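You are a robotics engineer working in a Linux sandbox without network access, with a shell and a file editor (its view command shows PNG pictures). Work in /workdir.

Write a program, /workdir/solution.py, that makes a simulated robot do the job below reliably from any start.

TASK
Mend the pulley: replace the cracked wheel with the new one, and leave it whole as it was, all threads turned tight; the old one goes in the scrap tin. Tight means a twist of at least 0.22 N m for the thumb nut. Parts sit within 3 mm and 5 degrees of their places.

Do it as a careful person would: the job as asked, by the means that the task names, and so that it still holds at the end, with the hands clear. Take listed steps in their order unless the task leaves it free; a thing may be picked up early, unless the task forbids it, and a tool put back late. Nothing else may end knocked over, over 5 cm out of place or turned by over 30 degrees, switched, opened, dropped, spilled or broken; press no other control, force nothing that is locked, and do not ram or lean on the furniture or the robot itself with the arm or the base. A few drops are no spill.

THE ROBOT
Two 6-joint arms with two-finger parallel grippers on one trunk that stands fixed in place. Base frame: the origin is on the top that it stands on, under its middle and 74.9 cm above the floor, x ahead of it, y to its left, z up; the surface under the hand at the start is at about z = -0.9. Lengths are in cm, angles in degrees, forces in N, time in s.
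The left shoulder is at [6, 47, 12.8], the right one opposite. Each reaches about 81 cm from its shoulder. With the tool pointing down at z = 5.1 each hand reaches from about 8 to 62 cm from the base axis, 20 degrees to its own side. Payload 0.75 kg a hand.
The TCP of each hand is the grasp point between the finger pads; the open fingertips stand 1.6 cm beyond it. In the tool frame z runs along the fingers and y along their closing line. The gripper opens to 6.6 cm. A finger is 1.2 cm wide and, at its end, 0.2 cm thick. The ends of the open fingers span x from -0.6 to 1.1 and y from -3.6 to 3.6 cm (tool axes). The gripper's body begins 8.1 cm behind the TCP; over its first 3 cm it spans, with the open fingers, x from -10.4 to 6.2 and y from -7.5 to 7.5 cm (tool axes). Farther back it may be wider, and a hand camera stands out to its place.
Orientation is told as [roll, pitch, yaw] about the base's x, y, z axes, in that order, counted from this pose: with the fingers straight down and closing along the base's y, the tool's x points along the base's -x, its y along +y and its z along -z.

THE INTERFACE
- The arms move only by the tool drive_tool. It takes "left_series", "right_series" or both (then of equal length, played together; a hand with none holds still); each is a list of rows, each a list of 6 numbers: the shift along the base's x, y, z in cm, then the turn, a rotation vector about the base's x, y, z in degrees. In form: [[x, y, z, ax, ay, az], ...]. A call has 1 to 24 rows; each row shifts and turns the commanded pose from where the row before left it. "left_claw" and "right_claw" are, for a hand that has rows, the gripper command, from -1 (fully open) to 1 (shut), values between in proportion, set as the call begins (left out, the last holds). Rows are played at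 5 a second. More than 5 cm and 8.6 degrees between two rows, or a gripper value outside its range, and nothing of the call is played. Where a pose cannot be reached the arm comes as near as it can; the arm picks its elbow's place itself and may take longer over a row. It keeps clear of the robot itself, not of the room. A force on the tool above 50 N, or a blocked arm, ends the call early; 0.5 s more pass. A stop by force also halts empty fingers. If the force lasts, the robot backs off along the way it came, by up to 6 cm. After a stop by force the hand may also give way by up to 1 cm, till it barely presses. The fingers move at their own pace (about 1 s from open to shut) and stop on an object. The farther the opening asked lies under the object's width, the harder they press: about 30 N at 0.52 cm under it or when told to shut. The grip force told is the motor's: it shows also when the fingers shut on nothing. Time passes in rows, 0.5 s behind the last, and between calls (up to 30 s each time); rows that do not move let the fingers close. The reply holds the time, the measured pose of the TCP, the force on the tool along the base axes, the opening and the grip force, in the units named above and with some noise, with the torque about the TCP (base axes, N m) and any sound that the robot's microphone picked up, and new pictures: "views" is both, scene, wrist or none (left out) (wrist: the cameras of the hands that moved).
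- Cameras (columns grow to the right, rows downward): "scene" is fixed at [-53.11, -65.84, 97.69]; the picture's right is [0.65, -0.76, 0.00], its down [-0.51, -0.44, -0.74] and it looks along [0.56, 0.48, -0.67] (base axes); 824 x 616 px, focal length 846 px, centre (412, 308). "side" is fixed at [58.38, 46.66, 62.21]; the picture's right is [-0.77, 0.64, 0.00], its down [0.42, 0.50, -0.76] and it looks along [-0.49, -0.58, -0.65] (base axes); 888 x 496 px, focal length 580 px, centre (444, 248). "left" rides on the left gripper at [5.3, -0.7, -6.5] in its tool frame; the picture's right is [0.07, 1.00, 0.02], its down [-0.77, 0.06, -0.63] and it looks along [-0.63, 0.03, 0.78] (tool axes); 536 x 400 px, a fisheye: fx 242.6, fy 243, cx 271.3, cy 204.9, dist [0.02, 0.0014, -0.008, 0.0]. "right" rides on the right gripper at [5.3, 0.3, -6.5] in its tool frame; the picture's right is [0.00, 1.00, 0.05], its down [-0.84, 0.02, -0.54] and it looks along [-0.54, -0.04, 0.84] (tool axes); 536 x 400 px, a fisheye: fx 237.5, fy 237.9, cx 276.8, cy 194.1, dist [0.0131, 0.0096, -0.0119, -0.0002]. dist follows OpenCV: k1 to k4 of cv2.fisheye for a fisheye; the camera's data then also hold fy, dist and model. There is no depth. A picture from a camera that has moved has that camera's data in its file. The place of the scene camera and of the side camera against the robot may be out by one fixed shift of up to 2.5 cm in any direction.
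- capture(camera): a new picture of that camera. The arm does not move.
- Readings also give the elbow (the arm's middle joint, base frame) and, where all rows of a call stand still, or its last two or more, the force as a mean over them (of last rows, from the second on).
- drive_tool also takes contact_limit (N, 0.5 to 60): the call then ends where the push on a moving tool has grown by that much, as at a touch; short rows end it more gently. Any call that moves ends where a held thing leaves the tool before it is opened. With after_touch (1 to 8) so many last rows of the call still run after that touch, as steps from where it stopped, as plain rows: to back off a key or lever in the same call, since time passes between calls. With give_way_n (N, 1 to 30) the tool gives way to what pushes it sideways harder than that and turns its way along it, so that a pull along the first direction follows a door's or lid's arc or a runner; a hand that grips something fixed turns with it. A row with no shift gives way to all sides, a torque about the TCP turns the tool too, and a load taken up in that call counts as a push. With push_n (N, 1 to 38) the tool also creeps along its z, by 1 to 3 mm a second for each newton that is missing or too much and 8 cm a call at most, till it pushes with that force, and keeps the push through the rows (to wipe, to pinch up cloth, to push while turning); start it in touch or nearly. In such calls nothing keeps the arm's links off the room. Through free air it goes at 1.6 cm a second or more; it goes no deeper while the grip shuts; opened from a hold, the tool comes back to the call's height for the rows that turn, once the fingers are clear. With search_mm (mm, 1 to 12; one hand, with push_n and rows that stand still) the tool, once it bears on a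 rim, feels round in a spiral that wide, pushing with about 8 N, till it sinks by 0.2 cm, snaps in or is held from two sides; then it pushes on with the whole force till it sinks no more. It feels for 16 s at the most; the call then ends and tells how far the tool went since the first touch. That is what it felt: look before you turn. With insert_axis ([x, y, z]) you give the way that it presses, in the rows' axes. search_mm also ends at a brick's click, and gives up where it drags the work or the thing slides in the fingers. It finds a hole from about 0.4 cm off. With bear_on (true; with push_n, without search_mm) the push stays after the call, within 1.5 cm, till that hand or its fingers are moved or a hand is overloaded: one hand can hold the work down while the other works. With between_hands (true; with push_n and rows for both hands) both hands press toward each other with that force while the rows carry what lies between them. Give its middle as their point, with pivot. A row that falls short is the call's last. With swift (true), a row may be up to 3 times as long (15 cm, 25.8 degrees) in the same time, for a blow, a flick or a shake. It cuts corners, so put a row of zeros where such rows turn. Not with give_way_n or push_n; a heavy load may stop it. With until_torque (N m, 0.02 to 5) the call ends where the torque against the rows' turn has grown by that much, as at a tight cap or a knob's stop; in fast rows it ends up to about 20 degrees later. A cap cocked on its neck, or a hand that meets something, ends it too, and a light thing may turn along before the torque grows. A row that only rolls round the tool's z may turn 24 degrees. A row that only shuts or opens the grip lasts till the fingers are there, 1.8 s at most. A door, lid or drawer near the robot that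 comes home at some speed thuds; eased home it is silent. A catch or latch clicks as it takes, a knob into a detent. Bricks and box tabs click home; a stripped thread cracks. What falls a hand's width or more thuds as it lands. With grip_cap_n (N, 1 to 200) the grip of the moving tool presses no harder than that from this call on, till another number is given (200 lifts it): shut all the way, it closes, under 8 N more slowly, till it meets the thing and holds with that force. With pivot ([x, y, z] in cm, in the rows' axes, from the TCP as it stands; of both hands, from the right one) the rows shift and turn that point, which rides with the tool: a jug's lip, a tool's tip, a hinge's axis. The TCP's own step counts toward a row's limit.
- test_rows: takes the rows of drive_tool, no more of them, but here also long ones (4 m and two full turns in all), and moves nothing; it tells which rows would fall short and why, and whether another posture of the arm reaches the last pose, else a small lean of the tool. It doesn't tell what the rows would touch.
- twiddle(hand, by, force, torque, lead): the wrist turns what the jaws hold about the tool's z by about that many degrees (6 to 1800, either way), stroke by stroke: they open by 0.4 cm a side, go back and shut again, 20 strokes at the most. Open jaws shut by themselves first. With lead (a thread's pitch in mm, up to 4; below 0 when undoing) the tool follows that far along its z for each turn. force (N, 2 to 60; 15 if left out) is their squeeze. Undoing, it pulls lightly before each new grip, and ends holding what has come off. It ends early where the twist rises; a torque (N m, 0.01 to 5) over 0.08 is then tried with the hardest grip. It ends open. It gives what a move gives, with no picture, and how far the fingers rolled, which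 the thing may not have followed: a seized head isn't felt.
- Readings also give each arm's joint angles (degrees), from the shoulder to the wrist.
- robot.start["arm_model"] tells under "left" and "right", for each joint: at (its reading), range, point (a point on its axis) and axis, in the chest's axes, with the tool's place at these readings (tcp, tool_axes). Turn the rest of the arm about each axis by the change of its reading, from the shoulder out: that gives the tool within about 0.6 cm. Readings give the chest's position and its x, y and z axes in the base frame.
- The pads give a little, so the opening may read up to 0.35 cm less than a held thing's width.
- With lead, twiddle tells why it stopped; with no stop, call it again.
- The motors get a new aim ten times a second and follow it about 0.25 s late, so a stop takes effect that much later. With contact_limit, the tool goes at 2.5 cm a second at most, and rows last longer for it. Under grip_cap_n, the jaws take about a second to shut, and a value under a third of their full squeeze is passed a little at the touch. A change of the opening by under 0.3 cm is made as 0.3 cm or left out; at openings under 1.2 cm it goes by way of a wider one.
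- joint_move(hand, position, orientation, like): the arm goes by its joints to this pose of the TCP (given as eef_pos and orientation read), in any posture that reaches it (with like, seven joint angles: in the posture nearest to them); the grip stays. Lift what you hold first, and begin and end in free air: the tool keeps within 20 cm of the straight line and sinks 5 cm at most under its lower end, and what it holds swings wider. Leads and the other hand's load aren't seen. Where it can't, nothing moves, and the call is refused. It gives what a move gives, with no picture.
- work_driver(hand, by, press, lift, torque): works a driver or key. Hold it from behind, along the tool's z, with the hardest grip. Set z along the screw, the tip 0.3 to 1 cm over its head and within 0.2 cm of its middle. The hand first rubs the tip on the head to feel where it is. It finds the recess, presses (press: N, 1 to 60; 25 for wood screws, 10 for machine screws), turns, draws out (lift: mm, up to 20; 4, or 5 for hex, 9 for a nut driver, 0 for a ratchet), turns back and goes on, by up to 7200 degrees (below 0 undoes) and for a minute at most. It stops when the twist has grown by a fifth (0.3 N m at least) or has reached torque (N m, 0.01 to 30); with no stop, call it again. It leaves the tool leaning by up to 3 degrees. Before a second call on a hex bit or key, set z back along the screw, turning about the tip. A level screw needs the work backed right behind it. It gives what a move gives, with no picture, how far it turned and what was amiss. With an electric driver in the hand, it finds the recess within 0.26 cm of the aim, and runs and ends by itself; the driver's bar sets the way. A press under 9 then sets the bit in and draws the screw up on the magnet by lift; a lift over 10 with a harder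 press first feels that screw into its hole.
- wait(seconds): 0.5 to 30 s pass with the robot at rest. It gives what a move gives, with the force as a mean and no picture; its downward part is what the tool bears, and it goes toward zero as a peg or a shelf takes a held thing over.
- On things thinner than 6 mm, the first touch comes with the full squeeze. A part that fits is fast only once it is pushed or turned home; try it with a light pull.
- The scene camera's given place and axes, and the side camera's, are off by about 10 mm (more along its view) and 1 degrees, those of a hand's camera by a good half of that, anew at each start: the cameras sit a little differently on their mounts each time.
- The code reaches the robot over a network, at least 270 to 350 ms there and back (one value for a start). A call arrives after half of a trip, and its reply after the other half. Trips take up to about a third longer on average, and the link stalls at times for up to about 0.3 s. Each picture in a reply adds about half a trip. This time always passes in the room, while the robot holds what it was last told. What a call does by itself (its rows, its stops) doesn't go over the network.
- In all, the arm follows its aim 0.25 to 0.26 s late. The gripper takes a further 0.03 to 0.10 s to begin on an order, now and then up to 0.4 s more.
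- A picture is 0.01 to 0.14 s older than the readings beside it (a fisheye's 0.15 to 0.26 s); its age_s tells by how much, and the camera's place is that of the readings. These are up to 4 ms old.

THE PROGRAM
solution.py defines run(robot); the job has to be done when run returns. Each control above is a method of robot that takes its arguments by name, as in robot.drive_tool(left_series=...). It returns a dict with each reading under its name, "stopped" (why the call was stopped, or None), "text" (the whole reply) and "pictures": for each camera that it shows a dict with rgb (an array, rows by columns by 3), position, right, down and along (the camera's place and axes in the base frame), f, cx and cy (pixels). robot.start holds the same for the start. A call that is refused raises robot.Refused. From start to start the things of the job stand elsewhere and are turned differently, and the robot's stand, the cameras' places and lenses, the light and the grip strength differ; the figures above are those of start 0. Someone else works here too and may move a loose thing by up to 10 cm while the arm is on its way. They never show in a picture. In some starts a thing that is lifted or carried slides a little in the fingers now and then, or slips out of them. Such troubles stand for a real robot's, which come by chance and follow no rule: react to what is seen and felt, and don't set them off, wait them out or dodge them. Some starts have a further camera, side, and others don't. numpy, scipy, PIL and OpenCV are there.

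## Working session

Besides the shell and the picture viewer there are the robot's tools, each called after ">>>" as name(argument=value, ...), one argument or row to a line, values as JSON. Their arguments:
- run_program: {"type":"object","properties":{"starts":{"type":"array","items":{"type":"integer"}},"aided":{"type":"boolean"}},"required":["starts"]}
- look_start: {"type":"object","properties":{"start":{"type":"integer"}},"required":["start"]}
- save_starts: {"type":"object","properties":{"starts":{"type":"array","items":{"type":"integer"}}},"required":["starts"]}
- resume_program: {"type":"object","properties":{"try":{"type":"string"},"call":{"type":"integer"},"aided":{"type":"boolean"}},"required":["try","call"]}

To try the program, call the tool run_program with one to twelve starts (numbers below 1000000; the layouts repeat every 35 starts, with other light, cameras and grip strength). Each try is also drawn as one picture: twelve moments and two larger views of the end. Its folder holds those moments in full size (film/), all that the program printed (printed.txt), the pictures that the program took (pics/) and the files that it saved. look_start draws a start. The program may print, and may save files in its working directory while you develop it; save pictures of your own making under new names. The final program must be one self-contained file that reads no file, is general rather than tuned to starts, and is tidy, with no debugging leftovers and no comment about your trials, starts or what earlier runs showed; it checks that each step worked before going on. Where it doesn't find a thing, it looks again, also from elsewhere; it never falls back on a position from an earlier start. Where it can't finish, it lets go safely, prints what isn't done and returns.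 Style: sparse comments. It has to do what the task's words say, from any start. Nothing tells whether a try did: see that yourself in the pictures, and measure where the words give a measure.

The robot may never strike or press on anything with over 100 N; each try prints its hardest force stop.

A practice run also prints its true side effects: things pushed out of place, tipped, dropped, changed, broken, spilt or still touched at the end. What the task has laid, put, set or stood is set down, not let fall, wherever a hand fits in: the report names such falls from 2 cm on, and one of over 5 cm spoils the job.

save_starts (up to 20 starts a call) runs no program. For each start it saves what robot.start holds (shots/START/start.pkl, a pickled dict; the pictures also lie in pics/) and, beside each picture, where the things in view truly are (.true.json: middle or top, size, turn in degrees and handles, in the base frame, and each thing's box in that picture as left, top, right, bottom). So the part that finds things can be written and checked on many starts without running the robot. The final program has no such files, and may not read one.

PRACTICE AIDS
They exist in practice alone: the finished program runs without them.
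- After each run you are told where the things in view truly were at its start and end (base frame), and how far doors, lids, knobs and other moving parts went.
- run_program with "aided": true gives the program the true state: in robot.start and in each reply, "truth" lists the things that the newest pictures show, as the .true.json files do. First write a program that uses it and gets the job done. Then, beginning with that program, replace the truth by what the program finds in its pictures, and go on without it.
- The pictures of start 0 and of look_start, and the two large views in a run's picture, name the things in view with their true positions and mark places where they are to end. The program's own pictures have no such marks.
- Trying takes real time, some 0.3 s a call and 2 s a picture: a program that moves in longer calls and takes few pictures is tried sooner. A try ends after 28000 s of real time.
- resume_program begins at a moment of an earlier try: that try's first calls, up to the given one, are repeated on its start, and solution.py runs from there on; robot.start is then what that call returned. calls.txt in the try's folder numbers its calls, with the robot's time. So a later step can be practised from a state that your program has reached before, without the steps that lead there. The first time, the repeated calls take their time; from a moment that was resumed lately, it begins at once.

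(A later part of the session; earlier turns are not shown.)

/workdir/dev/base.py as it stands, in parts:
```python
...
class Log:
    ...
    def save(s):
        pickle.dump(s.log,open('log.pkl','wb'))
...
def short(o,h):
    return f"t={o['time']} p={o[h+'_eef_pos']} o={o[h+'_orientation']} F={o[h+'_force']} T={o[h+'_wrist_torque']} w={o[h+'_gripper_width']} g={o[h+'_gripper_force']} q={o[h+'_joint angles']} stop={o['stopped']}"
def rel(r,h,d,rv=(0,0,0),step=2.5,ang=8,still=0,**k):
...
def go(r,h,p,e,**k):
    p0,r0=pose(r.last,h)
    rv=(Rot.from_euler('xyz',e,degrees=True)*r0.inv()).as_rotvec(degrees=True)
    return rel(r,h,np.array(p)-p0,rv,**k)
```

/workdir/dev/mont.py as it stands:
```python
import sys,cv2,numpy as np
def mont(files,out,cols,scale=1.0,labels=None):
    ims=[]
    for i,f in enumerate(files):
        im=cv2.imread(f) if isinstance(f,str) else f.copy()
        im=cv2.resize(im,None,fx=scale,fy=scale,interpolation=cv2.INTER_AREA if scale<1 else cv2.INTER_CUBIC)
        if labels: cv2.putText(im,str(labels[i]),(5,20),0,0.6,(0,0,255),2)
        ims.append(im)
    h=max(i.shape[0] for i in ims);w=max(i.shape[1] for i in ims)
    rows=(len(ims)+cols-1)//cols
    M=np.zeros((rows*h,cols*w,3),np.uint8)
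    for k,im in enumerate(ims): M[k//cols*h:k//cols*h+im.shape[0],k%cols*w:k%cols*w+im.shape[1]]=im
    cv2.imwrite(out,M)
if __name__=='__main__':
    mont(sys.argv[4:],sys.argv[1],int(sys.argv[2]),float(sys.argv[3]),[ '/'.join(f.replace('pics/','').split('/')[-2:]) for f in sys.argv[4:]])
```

View /workdir/pics/m.jpg

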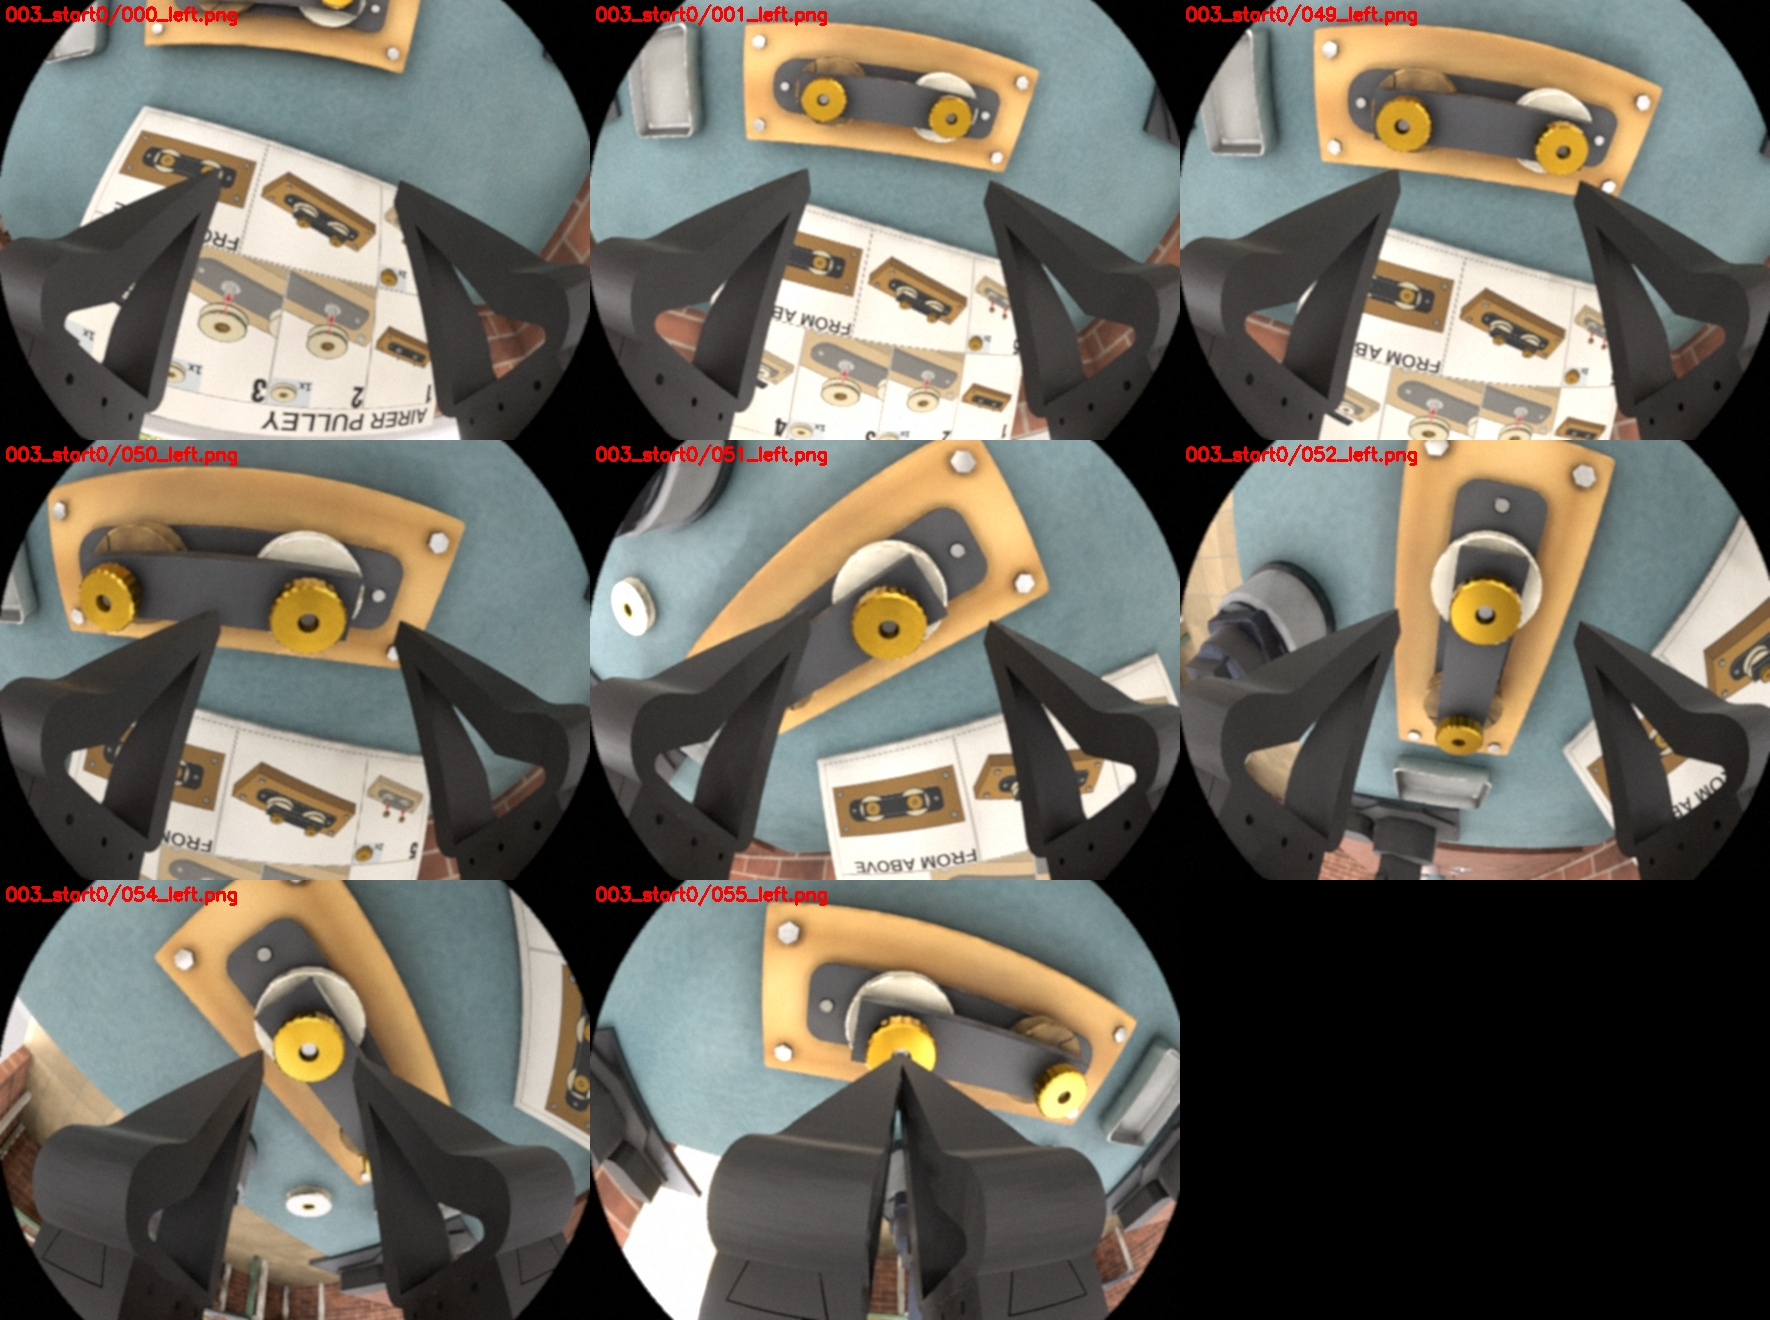

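```bash
cd /workdir; cat > dev/kin.py <<'E'
import numpy as np
from scipy.spatial.transform import Rotation as Rot
R0=np.diag([-1.,1,-1])
J6=[0,1,3,4,5,6]
class Kin:
    def __init__(s,start,h):
        m=start['arm_model'][h]; c=np.array([0,0,start['chest position'][2]])
        s.at=np.radians(m['at'])[J6]; s.pt=np.array(m['point'])[J6]+c
        s.ax=np.array(m['axis'])[J6]; s.ax/=np.linalg.norm(s.ax,axis=1)[:,None]
        s.p=np.array(m['tcp'])+c; s.R=Rot.from_matrix(np.array(m['tool_axes']).T).as_matrix()
    def fk(s,q):
        R=np.eye(3);t=np.zeros(3);A=[];P=[]
        Rs=Rot.from_rotvec(s.ax*(q-s.at)[:,None]).as_matrix()
        for j in range(6):
            A.append(R@s.ax[j]);P.append(R@s.pt[j]+t)
            t=t+R@(s.pt[j]-Rs[j]@s.pt[j]);R=R@Rs[j]
        p=R@s.p+t;A=np.array(A);P=np.array(P)
        s.P=P
        return p,R@s.R,np.vstack([np.cross(A,p-P).T,A.T])
    def ik(s,p,R,q):
        q=q.copy()
        for i in range(30):
            p1,R1,J=s.fk(q)
            e=np.r_[p-p1,Rot.from_matrix(R@R1.T).as_rotvec()]
            d=np.linalg.solve(J,e); q+=d/max(1,np.abs(d).max()/0.3)
            if np.abs(d).max()<1e-7:break
        return q
def rd(o,h):
    return np.array(o[h+'_eef_pos'],float),Rot.from_euler('xyz',o[h+'_orientation'],degrees=True).as_matrix()@R0,np.radians(o[h+'_joint angles'])[J6]
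E
cat > dev/a1.py <<'E'
import sys,pickle;sys.path.insert(0,'dev')
from kin import *
np.set_printoptions(precision=2,suppress=True,linewidth=200)
L=pickle.load(open('runs/003_start0/log.pkl','rb'));h='left'
K=Kin(L[0][2],h)
cp,cR,q=rd(L[0][2],h)
D=[];T=[]
for n,k,o in L:
    for r in k.get(h+'_series',[]):
        cp=cp+r[:3];cR=Rot.from_rotvec(r[3:],degrees=True).as_matrix()@cR
    p,R,q=rd(o,h)
    qm=K.ik(p,R,q);qc=K.ik(cp,cR,q);J=K.fk(qm)[2]
    tau=J.T@np.r_[np.array(o[h+'_force'])/100,o[h+'_wrist_torque']]
    D.append(np.degrees(qc-qm));T.append(tau)
    if len(D)%2:print(np.degrees(qm-q),D[-1],tau)
D=np.array(D);T=np.array(T)
for j in range(6):
    c=np.polyfit(D[:,j],T[:,j],1);print(j,c,np.std(T[:,j]-np.polyval(c,D[:,j])))
E
python3 dev/a1.py
```

```text
[ 0.    0.01  0.03 -0.07  0.02  0.06] [0. 0. 0. 0. 0. 0.] [ 0.03  0.58  0.39 -0.02  0.08 -0.01]
[ 0.01 -0.03 -0.02 -0.09  0.05  0.05] [ 0.   -0.71  0.14  0.13 -0.33  0.12] [-0.37 -0.09 -2.42 -0.15 -2.1  -0.08]
[ 0.01 -0.03 -0.02 -0.09  0.05  0.05] [ 0.   -0.71  0.14  0.13 -0.33  0.12] [ 0.31 -0.22 -2.53  0.13 -2.15 -0.11]
[ 0.04 -0.11  0.17 -0.09 -0.15  0.08] [-0.25 -0.49 -0.35  0.13 -0.05 -0.14] [-0.09  0.09 -0.93  0.   -0.95  0.05]
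[ 0.02 -0.05  0.06  0.01 -0.09  0.07] [-0.26 -0.43 -0.45  0.03 -0.04 -0.36] [ 0.32  1.03  0.3   0.18 -0.39  0.1 ]
[ 0.03  0.05 -0.12 -0.02  0.1  -0.02] [-0.41 -0.39 -0.48  0.06 -0.15 -0.4 ] [ 0.16  1.35  0.87  0.11 -0.02  0.1 ]
[-0.02  0.05 -0.17 -0.02  0.05 -0.07] [-0.13 -0.53 -0.22  0.06 -0.27 -0.12] [ 0.18  1.32  0.67  0.07 -0.18 -0.01]
[-0.02  0.05 -0.17 -0.02  0.05 -0.07] [ 0.1  -0.66 -0.01  0.06 -0.35  0.11] [ 0.18  0.73 -0.52  0.1  -0.9  -0.06]
[-0.04  0.05 -0.06 -0.09  0.02  0.  ] [ 0.25 -0.68  0.09  0.13 -0.3   0.26] [-0.03 -1.01 -3.43 -0.04 -2.53 -0.1 ]
[ 0.03  0.05 -0.08 -0.01  0.03 -0.03] [ 0.19 -0.43 -0.45  0.15  0.3   0.2 ] [ 0.22  0.57 -1.04  0.15 -1.31 -0.07]
[ 0.02 -0.07  0.11 -0.08 -0.06 -0.04] [ 0.09 -0.26 -1.12  0.23  0.51  0.11] [ 0.1   1.51  0.72  0.09 -0.29 -0.11]
[-0.   -0.    0.03 -0.06 -0.04 -0.07] [ 0.12 -0.27 -0.91  0.2   0.4   0.14] [-0.43  1.63  1.2  -0.12  0.1  -0.11]
[-0.   -0.    0.03 -0.06 -0.04 -0.07] [ 0.12 -0.33 -0.43  0.2  -0.01  0.14] [-0.25  0.82 -0.34 -0.03 -0.72 -0.04]
[ 0.03 -0.08  0.04 -0.08 -0.08 -0.03] [-0.02 -0.3  -0.47  0.22  0.31  0.  ] [-0.16 -0.64 -3.28 -0.04 -2.58 -0.1 ]
[ 0.07 -0.08  0.04 -0.05 -0.09  0.01] [-0.06 -0.36 -0.12  0.2   0.11 -0.04] [-0.18 -0.81 -3.06 -0.04 -2.28 -0.08]
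[ 0.07 -0.02 -0.03 -0.08  0.02  0.01] [-0.12 -0.5  -0.06  0.22  0.1  -0.1 ] [ 0.3  -0.83 -3.48  0.17 -2.63 -0.03]
[ 0.07 -0.    0.11 -0.08 -0.04  0.01] [-0.18 -0.4  -0.12  0.22  0.07 -0.16] [ 0.42 -0.77 -3.57  0.2  -2.72 -0.05]
[ 0.08 -0.05  0.12 -0.08 -0.1   0.02] [-0.24 -0.43 -0.28  0.22  0.24 -0.23] [ 0.4  -0.37 -3.11  0.21 -2.5   0.03]
[ 0.03  0.08 -0.1  -0.01  0.11 -0.03] [-0.13 -0.08 -0.62  0.15  0.12 -0.12] [0.08 1.41 1.6  0.14 0.56 0.04]
[ 0.07  0.02 -0.03 -0.08 -0.03  0.01] [-0.12  0.46 -0.76  0.22  0.25 -0.1 ] [-0.07  1.23  2.51  0.05  1.52  0.01]
[ 0.04  0.07 -0.1  -0.    0.1  -0.02] [-0.03  0.8  -0.67  0.14  0.12 -0.02] [ 0.1   1.    2.93  0.09  2.07 -0.03]
[ 0.09  0.03 -0.1  -0.1   0.09  0.07] [-0.52 -0.04 -0.12  0.37 -0.36 -0.62] [ 0.19  0.32 -2.5   0.25 -1.92  0.14]
[-0.05  0.03  0.   -0.03 -0.01 -0.02] [ 0.33 -0.65  0.18 -1.36 -1.72  0.47] [0.21 1.55 1.12 0.09 0.01 0.09]
[-0.01  0.05 -0.   -0.09  0.02 -0.03] [ 0.24 -1.61  2.62  0.07 -4.   -0.69] [ 0.16 -0.87 -2.58  0.18 -1.43  0.08]
0 [-0.34  0.03] 0.2640294231212806
1 [0.4  0.59] 0.8853630592598285
2 [-1.35 -1.11] 1.7958813444011485
3 [-0.03  0.06] 0.11906423495923929
4 [ 0.02 -0.95] 1.3010783527348593
5 [-0.14 -0.03] 0.0589254252349672
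```

```bash
cd /workdir; cat > dev/a2.py <<'E'
import json,numpy as np
np.set_printoptions(precision=3,suppress=True,linewidth=200)
A=[]
for i in range(35):
    t=json.load(open(f'shots/{i}/pics/000_scene.true.json'))['things']
    g=lambda n:[x for x in t if x['name']==n and 'centre' in x]
    n=g('thumb nut');st=g('pulley strap')[0];cw=g('cracked wheel')[0];nw=[x for x in g('wheel') if x['centre'][2]<2][0]
    if len(n)<2: continue
    z0=nw['foot_top_z'][0]
    A.append([st['size'][0],np.linalg.norm(np.subtract(n[0]['centre'],n[1]['centre'])),*st['size'][1:],*cw['size'][1:],*n[0]['size'][1:],*(np.r_[cw['foot_top_z'],st['foot_top_z'],n[0]['foot_top_z']]-z0),z0])
A=np.array(A)
for k,nm in enumerate('L sep W T wD wH nD nH wz0 wz1 sz0 sz1 nz0 nz1 z0'.split()):
    s=A[:,0]/13.7
    c=np.polyfit(s,A[:,k],1);print(nm,c,'ratio',np.mean(A[:,k]/s).round(3),np.std(A[:,k]/s).round(3),A[:,k].min().round(2),A[:,k].max().round(2))
E
python3 dev/a2.py
cat > dev/cam.py <<'E'
import numpy as np
def proj(c,X):
    x,y,z=X[...,0],X[...,1],X[...,2]
    if c.get('model')=='fisheye':
        r=np.hypot(x,y)+1e-9;t=np.arctan2(r,z);k=c['dist'];t2=t*t
        m=t*(1+t2*(k[0]+t2*(k[1]+t2*(k[2]+t2*k[3]))))/r
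    else: m=1/z
    return np.stack([c['cx']+c['f']*x*m,c['cy']+c.get('fy',c['f'])*y*m],-1)
def campose(c): return np.array(c['position']),np.array([c['right'],c['down'],c['along']]).T
E
cat > dev/a3.py <<'E'
import sys,pickle,cv2;sys.path.insert(0,'dev')
from kin import *;from cam import *
from scipy.optimize import least_squares
np.set_printoptions(precision=2,suppress=True,linewidth=200)
L=pickle.load(open('runs/003_start0/log.pkl','rb'));h='left'
O=[o for n,k,o in L if 'left' in o.get('pictures',{})][1:]
# ids: 0 bolt(-y,near) 1 bolt(+y,near) 2 bolt(+y,far) 3 bolt(-y,far) 4 riv- 5 riv+ 6 nut- 7 nut+
pk=[{0:(759,41),1:(1022,82),2:(997,157),3:(760,125),4:(785,86),5:(986,116),6:(823,100),7:(951,119)},
{0:(1330,48),1:(1643,102),2:(1608,186),3:(1335,147),4:(1361,103),5:(1599,141),6:(1402,126),7:(1563,152)},
{0:(59,510),1:(438,542),3:(77,616),5:(378,596),6:(104,602),7:(308,623)},
{1:(963,461),2:(1024,583),5:(958,550),7:(889,628)},
{2:(1583,475),5:(1502,505),7:(1486,615),0:(1413,736),3:(1494,748),6:(1458,742)},
{2:(184,958),5:(264,954),7:(309,1051)},
{2:(788,932),1:(783,1052),5:(826,1006),3:(1120,1033),6:(1064,1097)}]
off=[(590,0),(1180,0),(0,440),(590,440),(1180,440),(0,880),(590,880)]
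obs=[(i,j,(np.array(p)-off[i]+.5)/1.1-.5) for i,d in enumerate(pk) for j,p in d.items()]
Rb=Rot.from_euler('z',83,degrees=True).as_matrix();pb=np.array([17.96,0.24,0])
def model(m):
    a,b,zb,r,zr=m
    return np.array([[-a,b,zb],[a,b,zb],[a,-b,zb],[-a,-b,zb],[-r,0,zr],[r,0,zr],[-4.57,0,7.6],[4.57,0,7.6]])@Rb.T+pb
def res(x):
    M=model(x[:5]);out=[]
    for i,j,p in obs:
        c=O[i]['pictures'][h];t,R=campose(c);d=x[5+6*i:11+6*i]
        R=Rot.from_rotvec(d[3:],degrees=True).as_matrix()@R
        out+=list(proj(c,(M[j]-t-d[:3])@R)-p)
    return np.r_[out,x[5:]*0.02]
x=least_squares(res,np.r_[10,4,2.5,8.5,2.8,np.zeros(42)]).x
print(x[:5],res(x)[:-42].std())
for i,o in enumerate(O):
    c=o['pictures'][h];t,R=campose(c);d=x[5+6*i:11+6*i];p,Rt,q=rd(o,h)
    dR=Rot.from_rotvec(d[3:],degrees=True).as_matrix()
    print(d,'tcp err',t+d[:3]+dR@(p-t)-p, (t-p)@Rt)
pickle.dump((x,),open('dev/ba0.pkl','wb'))
ims=[]
for i,z in [(1,2.2),(2,2.6),(6,2.6)]:
    c=O[i]['pictures'][h];t,R=campose(c);d=x[5+6*i:11+6*i];R=Rot.from_rotvec(d[3:],degrees=True).as_matrix()@R
    u,v=np.meshgrid(np.arange(-14,14,.025),np.arange(7,-7,-.025))
    P=np.stack([u,v,u*0+z],-1)@Rb.T+pb
    m=proj(c,(P-t-d[:3])@R).astype('f4')
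    ims.append(cv2.remap(c['rgb'][...,::-1],m,None,cv2.INTER_CUBIC))
cv2.imwrite('pics/m.jpg',np.vstack(ims[1:]))
E
python3 dev/a3.py
```

```text
L [13.7  0. ] ratio 13.7 0.0 12.2 14.3
sep [9.058 0.09 ] ratio 9.151 0.048 8.15 9.51
W [3.053 0.256] ratio 3.318 0.03 3.0 3.5
T [ 1.235 -0.187] ratio 1.041 0.033 0.9 1.1
wD [5.73  0.084] ratio 5.817 0.027 5.2 6.1
wH [ 1.614 -0.051] ratio 1.561 0.027 1.4 1.6
nD [2.946 0.159] ratio 3.111 0.027 2.8 3.2
nH [1.614 0.049] ratio 1.665 0.027 1.5 1.7
wz0 [ 4.086 -0.033] ratio 4.052 0.04 3.6 4.2
wz1 [ 5.613 -0.005] ratio 5.607 0.043 5.0 5.8
sz0 [5.735 0.076] ratio 5.814 0.049 5.1 6.0
sz1 [6.798 0.048] ratio 6.847 0.044 6.1 7.1
nz0 [6.743 0.095] ratio 6.841 0.044 6.1 7.1
nz1 [8.477 0.025] ratio 8.503 0.05 7.5 8.8
z0 [-0.894  0.386] ratio -0.495 0.331 -1.0 0.0
[11.8   3.99  2.5   8.95  3.11] 0.24354217712948445
[ 0.65  0.48  0.13  0.46  0.12 -1.77] tcp err [0.65 0.37 0.12] [ 5.26 -0.67 -6.59]
[ 0.18  0.39  0.46  0.67  0.18 -1.81] tcp err [0.18 0.3  0.45] [ 5.25 -0.68 -6.59]
[ 0.25  0.02  0.27  0.78  0.46 -1.66] tcp err [ 0.22 -0.04  0.24] [ 5.24 -0.65 -6.62]
[ 0.38 -0.21  0.    1.94  0.58 -0.19] tcp err [ 0.3   0.01 -0.14] [ 5.24 -0.65 -6.6 ]
[ 0.13 -0.12  0.1   1.49 -0.67 -1.14] tcp err [ 0.1   0.04 -0.03] [ 5.25 -0.7  -6.6 ]
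[  0.42 -14.4  -13.44  11.03  91.44 -98.58] tcp err [ 1.21 -3.23 -2.98] [ 5.24 -0.69 -6.59]
[ 0.01  0.02 -0.01  0.84  0.02 -0.71] tcp err [ 0.    0.19 -0.02] [ 5.25 -0.7  -6.59]
```

View /workdir/pics/m.jpg

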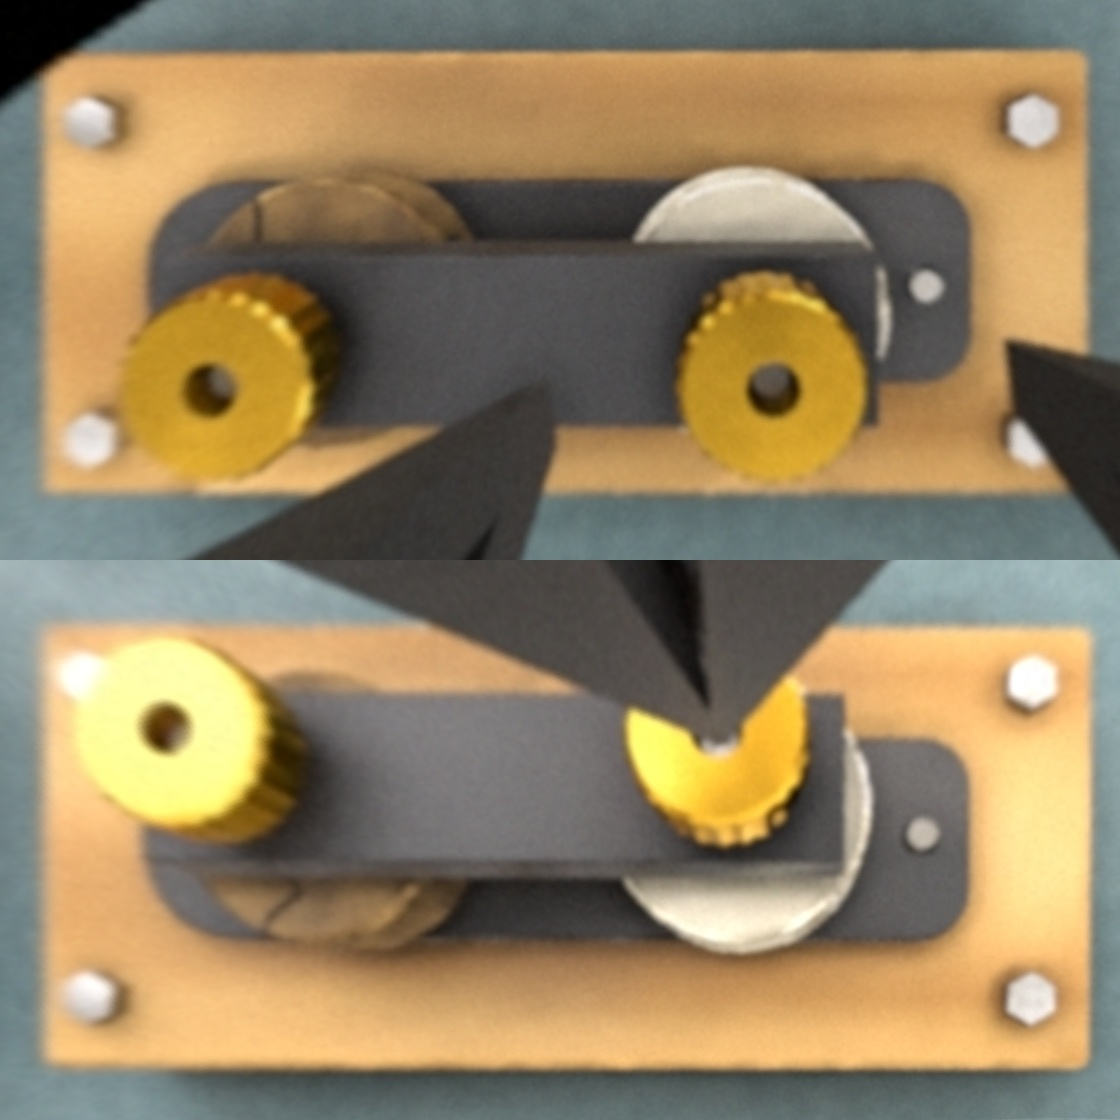

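```bash
cd /workdir; cat dev/base.py > solution.py; cat >> solution.py <<'E'
def tr(o,names=('thumb nut',)):
    for t in o.get('truth',[]):
        if t['name'] in names: print('   ',t['name'],t['centre'],t['yaw'],t['tilt'])
def extra(o):
    print({k:v for k,v in o.items() if k not in('text','pictures','truth') and not k.startswith(('left_','right_','chest'))})
    print([l for l in o['text'].split('\n') if not l.startswith(('left','right','chest'))])
def run(robot):
    r=Log(robot)
    try:
        h='left'
        go(r,h,[18.3,4.8,12],[0,0,-90])
        rel(r,h,[0,0,0],left_claw=-0.5)
        for i in range(2): go(r,h,[18.3,4.8,10],[0,0,-90])
        for i in range(3): o=go(r,h,[18.3,4.8,7.9],[0,0,-90])
        o=rel(r,h,[0,0,0],views='both');tr(o)
        t=time.time()
        o=r.twiddle(hand=h,by=-180,force=20,torque=0.6,lead=-1.25);print(short(o,h),time.time()-t);extra(o)
        o=rel(r,h,[0,0,0],views='both');tr(o)
        o=r.twiddle(hand=h,by=-1800,force=20,torque=0.6,lead=-1.25);print(short(o,h),time.time()-t);extra(o)
        o=rel(r,h,[0,0,0],views='both');tr(o)
        o=rel(r,h,[0,0,1.5],views='both');tr(o)
        o=rel(r,h,[0,0,2.5],views='both');tr(o)
    finally:
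        r.save()
E
```

```text
(no output)
```

>>> run_program(
  starts=[0],
  aided=true,
)

```text
start 0: the program ran to its end; ended at 125 s after 14 calls; force stops 0; side effects: the hand isn't clear of pulley nut0; pulley nut0 was turned back after it was tightened; picture: runs/004_start0/film.png
truly, at the start (base frame, cm): wheel middle [18.5, 4.8, 3.9], turned -97.0 degrees; wheel middle [2.1, -14.7, -0.2], turned -59.0 degrees; pulley strap middle [18.0, 0.2, 5.4], turned -97.0 degrees; thumb nut middle [18.5, 4.8, 6.8], turned -97.0 degrees; thumb nut middle [17.4, -4.3, 6.8], turned -97.0 degrees; cracked wheel middle [17.4, -4.3, 3.9], turned -97.0 degrees; scrap tin top [14.3, -25.1, -0.6], turned -7.0 degrees; leaflet middle [45.5, 0.9, 12.6], turned -109.0 degrees; scrap tin middle [14.3, -25.1, 0.4], turned -7.0 degrees
truly, at the end (base frame, cm): wheel middle [18.6, 4.8, 3.9], turned -89.0 degrees; wheel middle [2.1, -14.7, -0.2], turned -59.0 degrees; pulley strap middle [18.0, 0.3, 5.4], turned -96.0 degrees; thumb nut middle [18.5, 4.8, 6.8], turned 173.0 degrees; thumb nut middle [17.4, -4.3, 6.8], turned -97.0 degrees; cracked wheel middle [17.4, -4.3, 3.9], turned -97.0 degrees; scrap tin top [14.3, -25.1, -0.6], turned -7.0 degrees; leaflet middle [45.5, 0.9, 12.6], turned -109.0 degrees; scrap tin middle [14.3, -25.1, 0.4], turned -7.0 degrees
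0, -16.4] stop=None
[-0.03  0.03 -2.33] [0.4 0.1 0.1] t=7.4 p=[18.27, 4.94, 8.35] o=[0.2, -0.9, -90.1] F=[0.3, -0.9, 2.6] T=[0.05, 0.09, -0.09] w=5.0 g=0.0 q=[73.7, 19.3, 0.0, 91.9, 0.0, 68.0, -16.4] stop=None
[ 0.03 -0.14 -0.45] [0.9 0.2 0.1] t=8.4 p=[18.18, 5.16, 7.41] o=[0.1, 0.7, -89.6] F=[-1.6, 7.8, -1.0] T=[-0.07, -0.08, 0.09] w=5.0 g=0.0 q=[73.9, 20.5, 0.0, 91.9, -0.3, 68.3, -15.6] stop=None
[ 0.12 -0.36  0.49] [-0.7  0.1 -0.4] t=9.4 p=[18.2, 4.75, 7.84] o=[0.0, 0.2, -89.9] F=[-2.7, 7.7, -1.0] T=[-0.1, -0.09, 0.07] w=5.0 g=0.0 q=[73.9, 20.6, 0.0, 90.8, -0.1, 68.8, -16.0] stop=None
[0. 0. 0.] [0. 0. 0.] t=10.4 p=[18.2, 4.74, 7.85] o=[0.0, 0.2, -89.9] F=[-2.3, 7.5, -0.5] T=[-0.09, -0.11, 0.05] w=5.0 g=0.0 q=[73.9, 20.6, 0.0, 90.8, -0.1, 68.8, -16.0] stop=None
    thumb nut [18.5, 4.8, 6.8] -97.0 0
    thumb nut [17.4, -4.3, 6.8] -97.0 0
t=58.8 p=[18.5, 4.71, 7.88] o=[1.3, 0.8, -8.9] F=[-0.6, 4.7, 0.9] T=[0.16, -0.04, -0.02] w=6.6 g=0.1 q=[73.4, 21.6, 0.0, 89.2, 0.2, 70.7, 64.4] stop=None 35.1629376411438
{'stopped': None, 'time': 58.8, 'fingers rolled': -180.0, 'strokes': 3}
['time: 58.8', 'fingers rolled: -180.0', 'strokes: 3']
[0. 0. 0.] [0. 0. 0.] t=59.8 p=[18.5, 4.71, 7.88] o=[1.3, 0.8, -8.9] F=[-1.0, 4.8, -0.3] T=[0.12, 0.0, -0.03] w=6.6 g=0.0 q=[73.4, 21.6, 0.0, 89.2, 0.2, 70.7, 64.4] stop=None
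    thumb nut [18.5, 4.8, 6.8] 82.0 0
    thumb nut [17.4, -4.3, 6.8] -97.0 0
t=120.5 p=[18.51, 4.34, 6.35] o=[1.0, -0.8, 102.5] F=[-0.3, -1.2, 2.4] T=[0.05, -0.05, -0.06] w=6.6 g=0.0 q=[73.2, 22.9, 0.0, 90.2, 1.0, 67.7, 175.4] stop=None 75.94949173927307
{'stopped': None, 'time': 120.5, 'fingers rolled': -93.0, 'strokes': 5}
['time: 120.5', 'fingers rolled: -93.0', 'strokes: 5']
[0. 0. 0.] [0. 0. 0.] t=121.5 p=[18.51, 4.34, 6.35] o=[1.0, -0.8, 102.5] F=[0.3, -0.5, 1.8] T=[0.02, -0.06, -0.03] w=6.6 g=0.0 q=[73.2, 22.9, 0.0, 90.2, 1.0, 67.7, 175.4] stop=None
    thumb nut [18.5, 4.8, 6.8] 173.0 0
    thumb nut [17.4, -4.3, 6.8] -97.0 0
[0.  0.  1.5] [0. 0. 0.] t=122.9 p=[18.45, 4.79, 6.73] o=[1.1, -2.5, 102.6] F=[-0.7, 0.6, -4.4] T=[-0.08, -0.09, -0.02] w=6.6 g=0.0 q=[73.2, 22.9, 0.0, 89.5, 1.0, 70.2, 175.4] stop=None
    thumb nut [18.5, 4.8, 6.8] 173.0 0
    thumb nut [17.4, -4.3, 6.8] -97.0 0
[0.  0.  2.5] [0. 0. 0.] t=124.2 p=[18.54, 4.66, 9.1] o=[1.1, -2.6, 102.6] F=[-0.3, -0.7, -3.5] T=[-0.06, -0.05, -0.05] w=6.6 g=0.1 q=[73.1, 21.7, 0.0, 86.7, 1.0, 74.3, 175.4] stop=None
    thumb nut [18.5, 4.8, 6.8] 173.0 0
    thumb nut [17.4, -4.3, 6.8] -97.0 0
```

```bash
cd /workdir; ls runs/004_start0/pics | tr '\n' ' '; python3 - <<'E'
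import sys,glob,cv2;sys.path.insert(0,'dev')
from mont import mont
a=sorted(glob.glob('runs/004_start0/pics/*left.png'))[1:4];b=sorted(glob.glob('runs/004_start0/pics/*scene.png'))[1:4]
mont([cv2.imread(f) for f in a]+[cv2.resize(cv2.imread(f)[160:360,240:508],None,fx=2,fy=2,interpolation=cv2.INTER_CUBIC) for f in b],'pics/m.jpg',3,0.9)
E
```

```text
000_left.json 000_left.png 000_right.json 000_right.png 000_scene.json 000_scene.png 000_side.json 000_side.png 009_left.json 009_left.png 009_scene.json 009_scene.png 012_left.json 012_left.png 012_scene.json 012_scene.png 015_left.json 015_left.png 015_scene.json 015_scene.png 016_left.json 016_left.png 016_scene.json 016_scene.png 017_left.json 017_left.png 017_scene.json 017_scene.png 
```

View /workdir/pics/m.jpg

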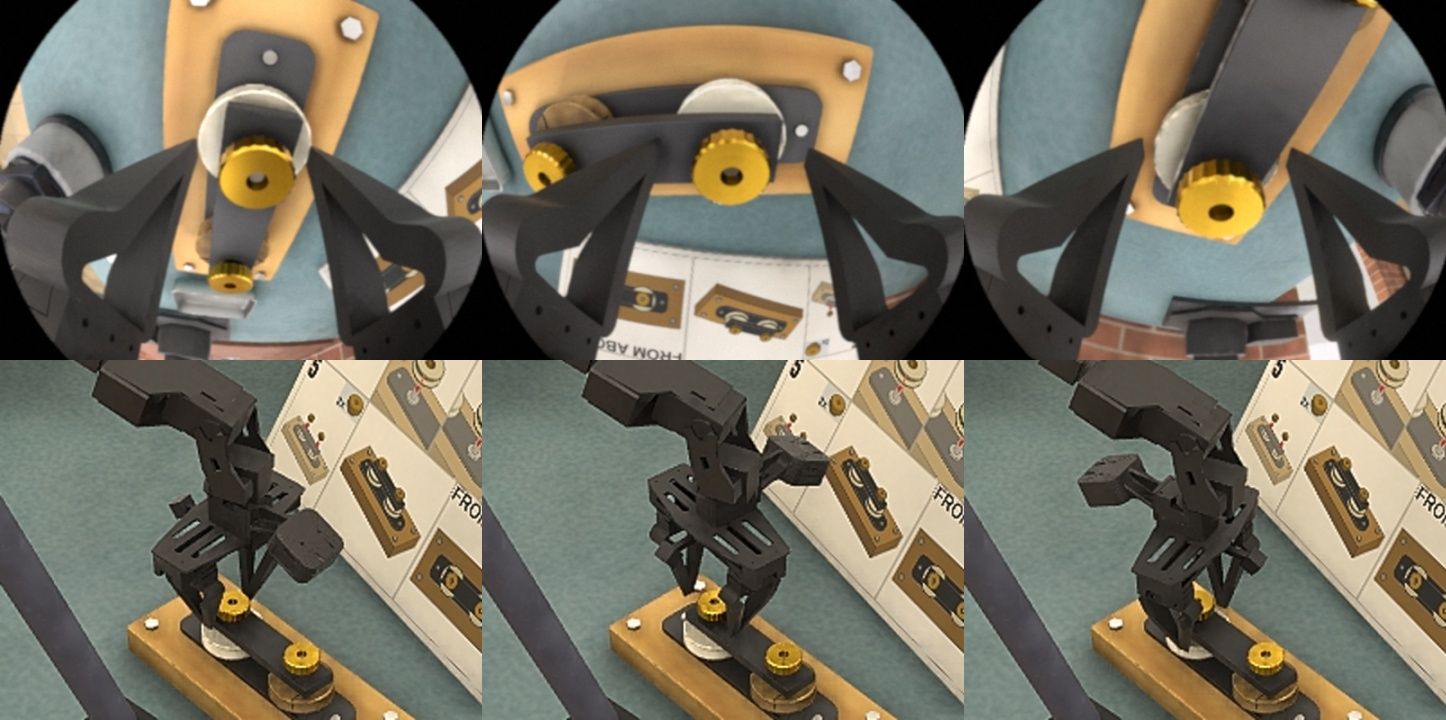

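```bash
cd /workdir; cat dev/base.py dev/kin.py > solution.py; cat >> solution.py <<'E'
class A:
    def __init__(s,r,h):
        s.r=r;s.h=h;s.K=Kin(r.start,h);p,R,q=rd(r.start,h)
        s.c=s.K.ik(p+[0,0,0.6],R0,q);s.rec=[]
    def q(s):
        p,R,q=rd(s.r.last,s.h);return s.K.ik(p,R,q)
    def play(s,cs,**k):
        rows=[];p,R,_=s.K.fk(s.c)
        for c in cs:
            p1,R1,_=s.K.fk(c);rows.append([float(v) for v in np.r_[p1-p,Rot.from_matrix(R1@R.T).as_rotvec(degrees=True)]]);p,R=p1,R1
        while rows:
            o=s.r.drive_tool(**{s.h+'_series':rows[:24]},**k);rows=rows[24:]
        s.c=cs[-1];s.rec.append((s.c.copy(),s.q(),len(s.r.log)-1));return o
    def to(s,p,yaw,**k):
        R=Rot.from_euler('z',yaw,degrees=True).as_matrix()@R0
        c=s.K.ik(np.array(p,float),R,s.c);n=int(np.ceil(np.degrees(np.abs(c-s.c).max())/3))
        return s.play([s.c+(c-s.c)*(i+1)/n for i in range(n)],**k)
def run(robot):
    r=Log(robot)
    try:
        st=[t for t in robot.start['truth'] if t['name']=='pulley strap'][0]['centre']
        h='left' if st[1]>0 else 'right'
        a=A(r,h)
        a.to([st[0],st[1],22],0)
        a.to([st[0],st[1],st[2]+9],0,views='wrist')
        for j in range(6):
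            for sg in (1,-1):
                for i in range(6):
                    d=np.zeros(6);d[j]=np.radians(sg*(0.35 if j in(0,1,2) else 0.5))
                    a.play([a.c+d],**({'views':'wrist'} if i==5 else {}))
        pickle.dump((h,a.rec),open('rec.pkl','wb'))
    finally:
        r.save()
E
```

```text
(no output)
```

>>> run_program(
  starts=[0,16,25,23],
  aided=true,
)

```text
start 0: the program ran to its end; ended at 80 s after 74 calls; force stops 0; side effects: none; picture: runs/005_start0/film.png
truly, at the start (base frame, cm): wheel middle [18.5, 4.8, 3.9], turned -97.0 degrees; wheel middle [2.1, -14.7, -0.2], turned -59.0 degrees; pulley strap middle [18.0, 0.2, 5.4], turned -97.0 degrees; thumb nut middle [18.5, 4.8, 6.8], turned -97.0 degrees; thumb nut middle [17.4, -4.3, 6.8], turned -97.0 degrees; cracked wheel middle [17.4, -4.3, 3.9], turned -97.0 degrees; scrap tin top [14.3, -25.1, -0.6], turned -7.0 degrees; leaflet middle [45.5, 0.9, 12.6], turned -109.0 degrees; scrap tin middle [14.3, -25.1, 0.4], turned -7.0 degrees
truly, at the end (base frame, cm): wheel middle [18.5, 4.8, 3.9], turned -97.0 degrees; wheel middle [2.1, -14.7, -0.2], turned -59.0 degrees; pulley strap middle [18.0, 0.2, 5.4], turned -97.0 degrees; thumb nut middle [18.5, 4.8, 6.8], turned -97.0 degrees; thumb nut middle [17.4, -4.3, 6.8], turned -97.0 degrees; cracked wheel middle [17.4, -4.3, 3.9], turned -97.0 degrees; scrap tin top [14.3, -25.1, -0.6], turned -7.0 degrees; leaflet middle [45.5, 0.9, 12.6], turned -109.0 degrees; scrap tin middle [14.3, -25.1, 0.4], turned -7.0 degrees

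start 16: the program ran to its end; ended at 82 s after 74 calls; force stops 0; side effects: none; picture: runs/005_start16/film.png
truly, at the start (base frame, cm): wheel middle [17.9, -1.7, 3.5], turned -89.0 degrees; wheel middle [4.8, -9.6, -0.3], turned 133.0 degrees; pulley strap middle [18.0, -5.9, 4.9], turned -89.0 degrees; thumb nut middle [17.9, -1.7, 6.1], turned -89.0 degrees; thumb nut middle [18.1, -10.1, 6.1], turned -89.0 degrees; cracked wheel middle [18.1, -10.1, 3.5], turned -89.0 degrees; scrap tin top [16.9, -25.6, -0.6], turned -74.0 degrees; scrap tin middle [16.9, -25.6, 0.3], turned -74.0 degrees; leaflet middle [45.1, 5.1, 11.6], turned -78.0 degrees
truly, at the end (base frame, cm): wheel middle [17.9, -1.7, 3.5], turned -89.0 degrees; wheel middle [4.8, -9.6, -0.3], turned 133.0 degrees; pulley strap middle [18.0, -5.9, 4.9], turned -89.0 degrees; thumb nut middle [17.9, -1.7, 6.1], turned -89.0 degrees; thumb nut middle [18.1, -10.1, 6.1], turned -89.0 degrees; cracked wheel middle [18.1, -10.1, 3.5], turned -89.0 degrees; scrap tin top [16.9, -25.6, -0.6], turned -74.0 degrees; scrap tin middle [16.9, -25.6, 0.3], turned -74.0 degrees; leaflet middle [45.1, 5.1, 11.6], turned -78.0 degrees

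start 25: the program ran to its end; ended at 82 s after 74 calls; force stops 0; side effects: none; picture: runs/005_start25/film.png
truly, at the start (base frame, cm): wheel middle [14.6, 15.4, 4.7], turned -85.0 degrees; wheel middle [2.1, 14.1, 0.5], turned -106.0 degrees; pulley strap middle [15.0, 10.7, 6.3], turned -85.0 degrees; thumb nut middle [14.6, 15.4, 7.7], turned -85.0 degrees; thumb nut middle [15.5, 6.0, 7.7], turned -85.0 degrees; cracked wheel middle [15.5, 6.0, 4.7], turned -85.0 degrees; scrap tin top [4.2, -17.6, 0.1], turned -115.0 degrees
truly, at the end (base frame, cm): wheel middle [14.6, 15.4, 4.7], turned -85.0 degrees; wheel middle [2.1, 14.1, 0.5], turned -106.0 degrees; pulley strap middle [15.0, 10.7, 6.3], turned -85.0 degrees; thumb nut middle [14.6, 15.4, 7.7], turned -85.0 degrees; thumb nut middle [15.5, 6.0, 7.7], turned -85.0 degrees; cracked wheel middle [15.5, 6.0, 4.7], turned -85.0 degrees; scrap tin top [4.2, -17.6, 0.1], turned -115.0 degrees; leaflet middle [42.2, -0.4, 13.7], turned -77.0 degrees; scrap tin middle [4.2, -17.6, 1.1], turned -115.0 degrees

start 23: the program ran to its end; ended at 86 s after 74 calls; force stops 0; side effects: none; picture: runs/005_start23/film.png
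truly, at the start (base frame, cm): wheel middle [31.4, -7.2, 0.3], turned -148.0 degrees; wheel middle [15.5, -6.0, 4.1], turned 94.0 degrees; pulley strap middle [15.8, -10.4, 5.5], turned 94.0 degrees; thumb nut middle [16.1, -14.7, 6.8], turned 94.0 degrees; thumb nut middle [15.5, -6.0, 6.8], turned 94.0 degrees; cracked wheel middle [16.1, -14.7, 4.1], turned 94.0 degrees; scrap tin top [21.6, 17.3, -0.1], turned 165.0 degrees; scrap tin middle [21.6, 17.3, 0.8], turned 165.0 degrees
truly, at the end (base frame, cm): wheel middle [31.4, -7.2, 0.3], turned -148.0 degrees; wheel middle [15.5, -6.0, 4.1], turned 94.0 degrees; pulley strap middle [15.8, -10.4, 5.5], turned 94.0 degrees; thumb nut middle [16.1, -14.7, 6.8], turned 94.0 degrees; thumb nut middle [15.5, -6.0, 6.8], turned 94.0 degrees; cracked wheel middle [16.1, -14.7, 4.1], turned 94.0 degrees; scrap tin top [21.6, 17.3, -0.1], turned 165.0 degrees; scrap tin middle [21.6, 17.3, 0.8], turned 165.0 degrees; leaflet middle [-20.1, -9.5, 13.5], turned 94.0 degrees
```

```bash
cd /workdir; ls runs; python3 -c "import matplotlib" ; cat > dev/a4.py <<'E'
import sys,pickle,glob,numpy as np
np.set_printoptions(precision=2,suppress=True,linewidth=200)
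for d in sorted(glob.glob('runs/*/rec.pkl')):
    h,rec=pickle.load(open(d,'rb'));print(d,h)
    C=np.degrees([r[0] for r in rec]);Q=np.degrees([r[1] for r in rec])
    for j in range(6):
        s=slice(1+12*j,14+12*j);print(j,(C-Q)[s,j],'others moved',np.ptp(Q[s],axis=0))
E
python3 dev/a4.py
```

```text
003_start0
004_start0
005_start0
005_start16
005_start23
005_start25
runs/005_start0/rec.pkl left
0 [ 0.05  0.37  0.34  0.32  0.31  0.39  0.31 -0.04 -0.36 -0.24 -0.3  -0.23 -0.36] others moved [1.85 0.16 0.18 0.27 0.37 0.14]
1 [-1.08 -0.66 -0.41 -0.06 -0.05  0.09  0.1  -0.27 -0.55 -0.98 -1.29 -1.57 -1.22] others moved [0.22 1.01 0.24 0.21 0.57 0.17]
2 [-0.46 -0.35 -0.28 -0.17 -0.1  -0.35 -0.19 -0.47 -0.92 -0.51 -0.37 -0.38 -0.15] others moved [0.06 0.25 2.17 0.27 0.79 0.12]
3 [ 0.18  0.33  0.31  0.18  0.16  0.15  0.02 -0.17 -0.25 -0.24 -0.32  0.04 -0.15] others moved [0.07 0.07 0.15 3.16 0.62 0.25]
4 [-0.53 -0.28 -0.44 -0.05 -0.12 -0.53 -0.23 -0.73 -1.03 -0.95 -0.9  -0.56 -0.93] others moved [0.06 0.09 0.29 0.25 2.71 0.08]
5 [ 0.39  0.77  0.79  0.93  0.62  0.92  0.72  0.26  0.15 -0.05  0.34  0.24  0.12] others moved [0.08 0.11 0.36 0.29 0.75 2.67]
runs/005_start16/rec.pkl right
0 [ 0.12  0.32  0.22  0.26  0.26  0.23  0.25 -0.07 -0.4  -0.36 -0.36 -0.39 -0.39] others moved [1.96 0.29 0.46 0.07 0.6  0.25]
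1 [-0.75 -0.45 -0.56 -0.71 -0.64 -0.53 -0.52 -0.95 -1.31 -1.58 -1.84 -2.02 -1.84] others moved [0.08 1.97 0.14 0.08 0.38 0.11]
2 [-0.67 -0.38 -0.59 -0.5  -0.47 -0.33 -0.58 -1.08 -1.37 -1.43 -1.42 -1.57 -1.45] others moved [0.11 0.33 2.16 0.09 0.38 0.11]
3 [-0.04  0.13  0.25 -0.06 -0.    0.18 -0.14 -0.17 -0.16 -0.26 -0.24 -0.22 -0.22] others moved [0.12 0.08 0.29 3.1  0.47 0.15]
4 [ 0.28  0.71  0.57  0.34  0.78  0.6   0.55  0.29  0.    0.22 -0.08  0.03  0.22] others moved [0.08 0.22 0.16 0.09 2.73 0.13]
5 [ 0.1   0.57  0.6   0.56  0.56  0.67  0.62  0.02 -0.12 -0.23 -0.44 -0.26 -0.27] others moved [0.06 0.08 0.25 0.09 0.41 2.58]
runs/005_start23/rec.pkl right
0 [-0.13  0.18  0.14  0.33  0.2   0.47  0.16 -0.2  -0.37 -0.36 -0.11 -0.35 -0.45] others moved [1.82 0.4  0.12 0.25 0.23 0.33]
1 [-0.4  -0.09 -0.07  0.05 -0.26 -0.29 -0.14 -0.43 -0.8  -1.17 -1.49 -1.39 -1.69] others moved [0.3  1.84 0.12 0.3  0.6  0.3 ]
2 [-0.77 -0.34 -0.42 -0.26 -0.48 -0.14 -0.37 -0.76 -0.88 -1.16 -0.94 -1.26 -1.  ] others moved [0.19 0.6  1.82 0.33 0.52 0.27]
3 [-0.1   0.37  0.1  -0.11  0.37  0.14 -0.07 -0.47 -0.03 -0.36 -0.22 -0.51 -0.06] others moved [0.05 0.11 0.15 3.01 0.33 0.37]
4 [-0.03  0.1   0.15  0.31  0.16  0.43  0.07 -0.04  0.17 -0.15  0.04 -0.41 -0.27] others moved [0.09 0.12 0.17 0.29 2.9  0.17]
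5 [ 0.29  0.73  0.2   0.74  0.26  0.74  0.46 -0.12 -0.19 -0.61 -0.02 -0.55  0.21] others moved [0.05 0.09 0.16 0.33 0.49 2.9 ]
runs/005_start25/rec.pkl left
0 [ 0.58  0.57  0.56  0.6   0.64  0.63  0.53  0.23 -0.11 -0.19 -0.16 -0.11 -0.13] others moved [2.15 0.08 0.58 0.1  0.56 0.27]
1 [-0.5  -0.47 -0.29 -0.37 -0.25 -0.32 -0.58 -0.95 -1.38 -1.56 -1.44 -1.72 -1.4 ] others moved [0.21 2.28 0.29 0.15 0.52 0.28]
2 [-0.77 -0.7  -0.44 -0.27 -0.43 -0.16 -0.47 -0.85 -1.21 -1.4  -1.21 -1.35 -1.17] others moved [0.1  0.21 1.85 0.18 0.49 0.22]
3 [-0.29  0.08 -0.28  0.22 -0.06  0.04 -0.34 -0.47 -0.43 -0.56 -0.2  -0.7  -0.47] others moved [0.07 0.06 0.11 3.05 0.4  0.14]
4 [ 0.43  0.92  0.77  0.57  0.63  0.72  0.58  0.15  0.05 -0.03  0.11  0.19  0.22] others moved [0.05 0.07 0.09 0.35 2.85 0.32]
5 [ 0.32  0.67  0.53  0.67  0.45  0.95  0.72  0.22  0.24 -0.07 -0.13 -0.42 -0.27] others moved [0.05 0.06 0.09 0.23 0.3  2.6 ]Traceback (most recent call last):
  File "<string>", line 1, in <module>
    import matplotlib
ModuleNotFoundError: No module named 'matplotlib'
```

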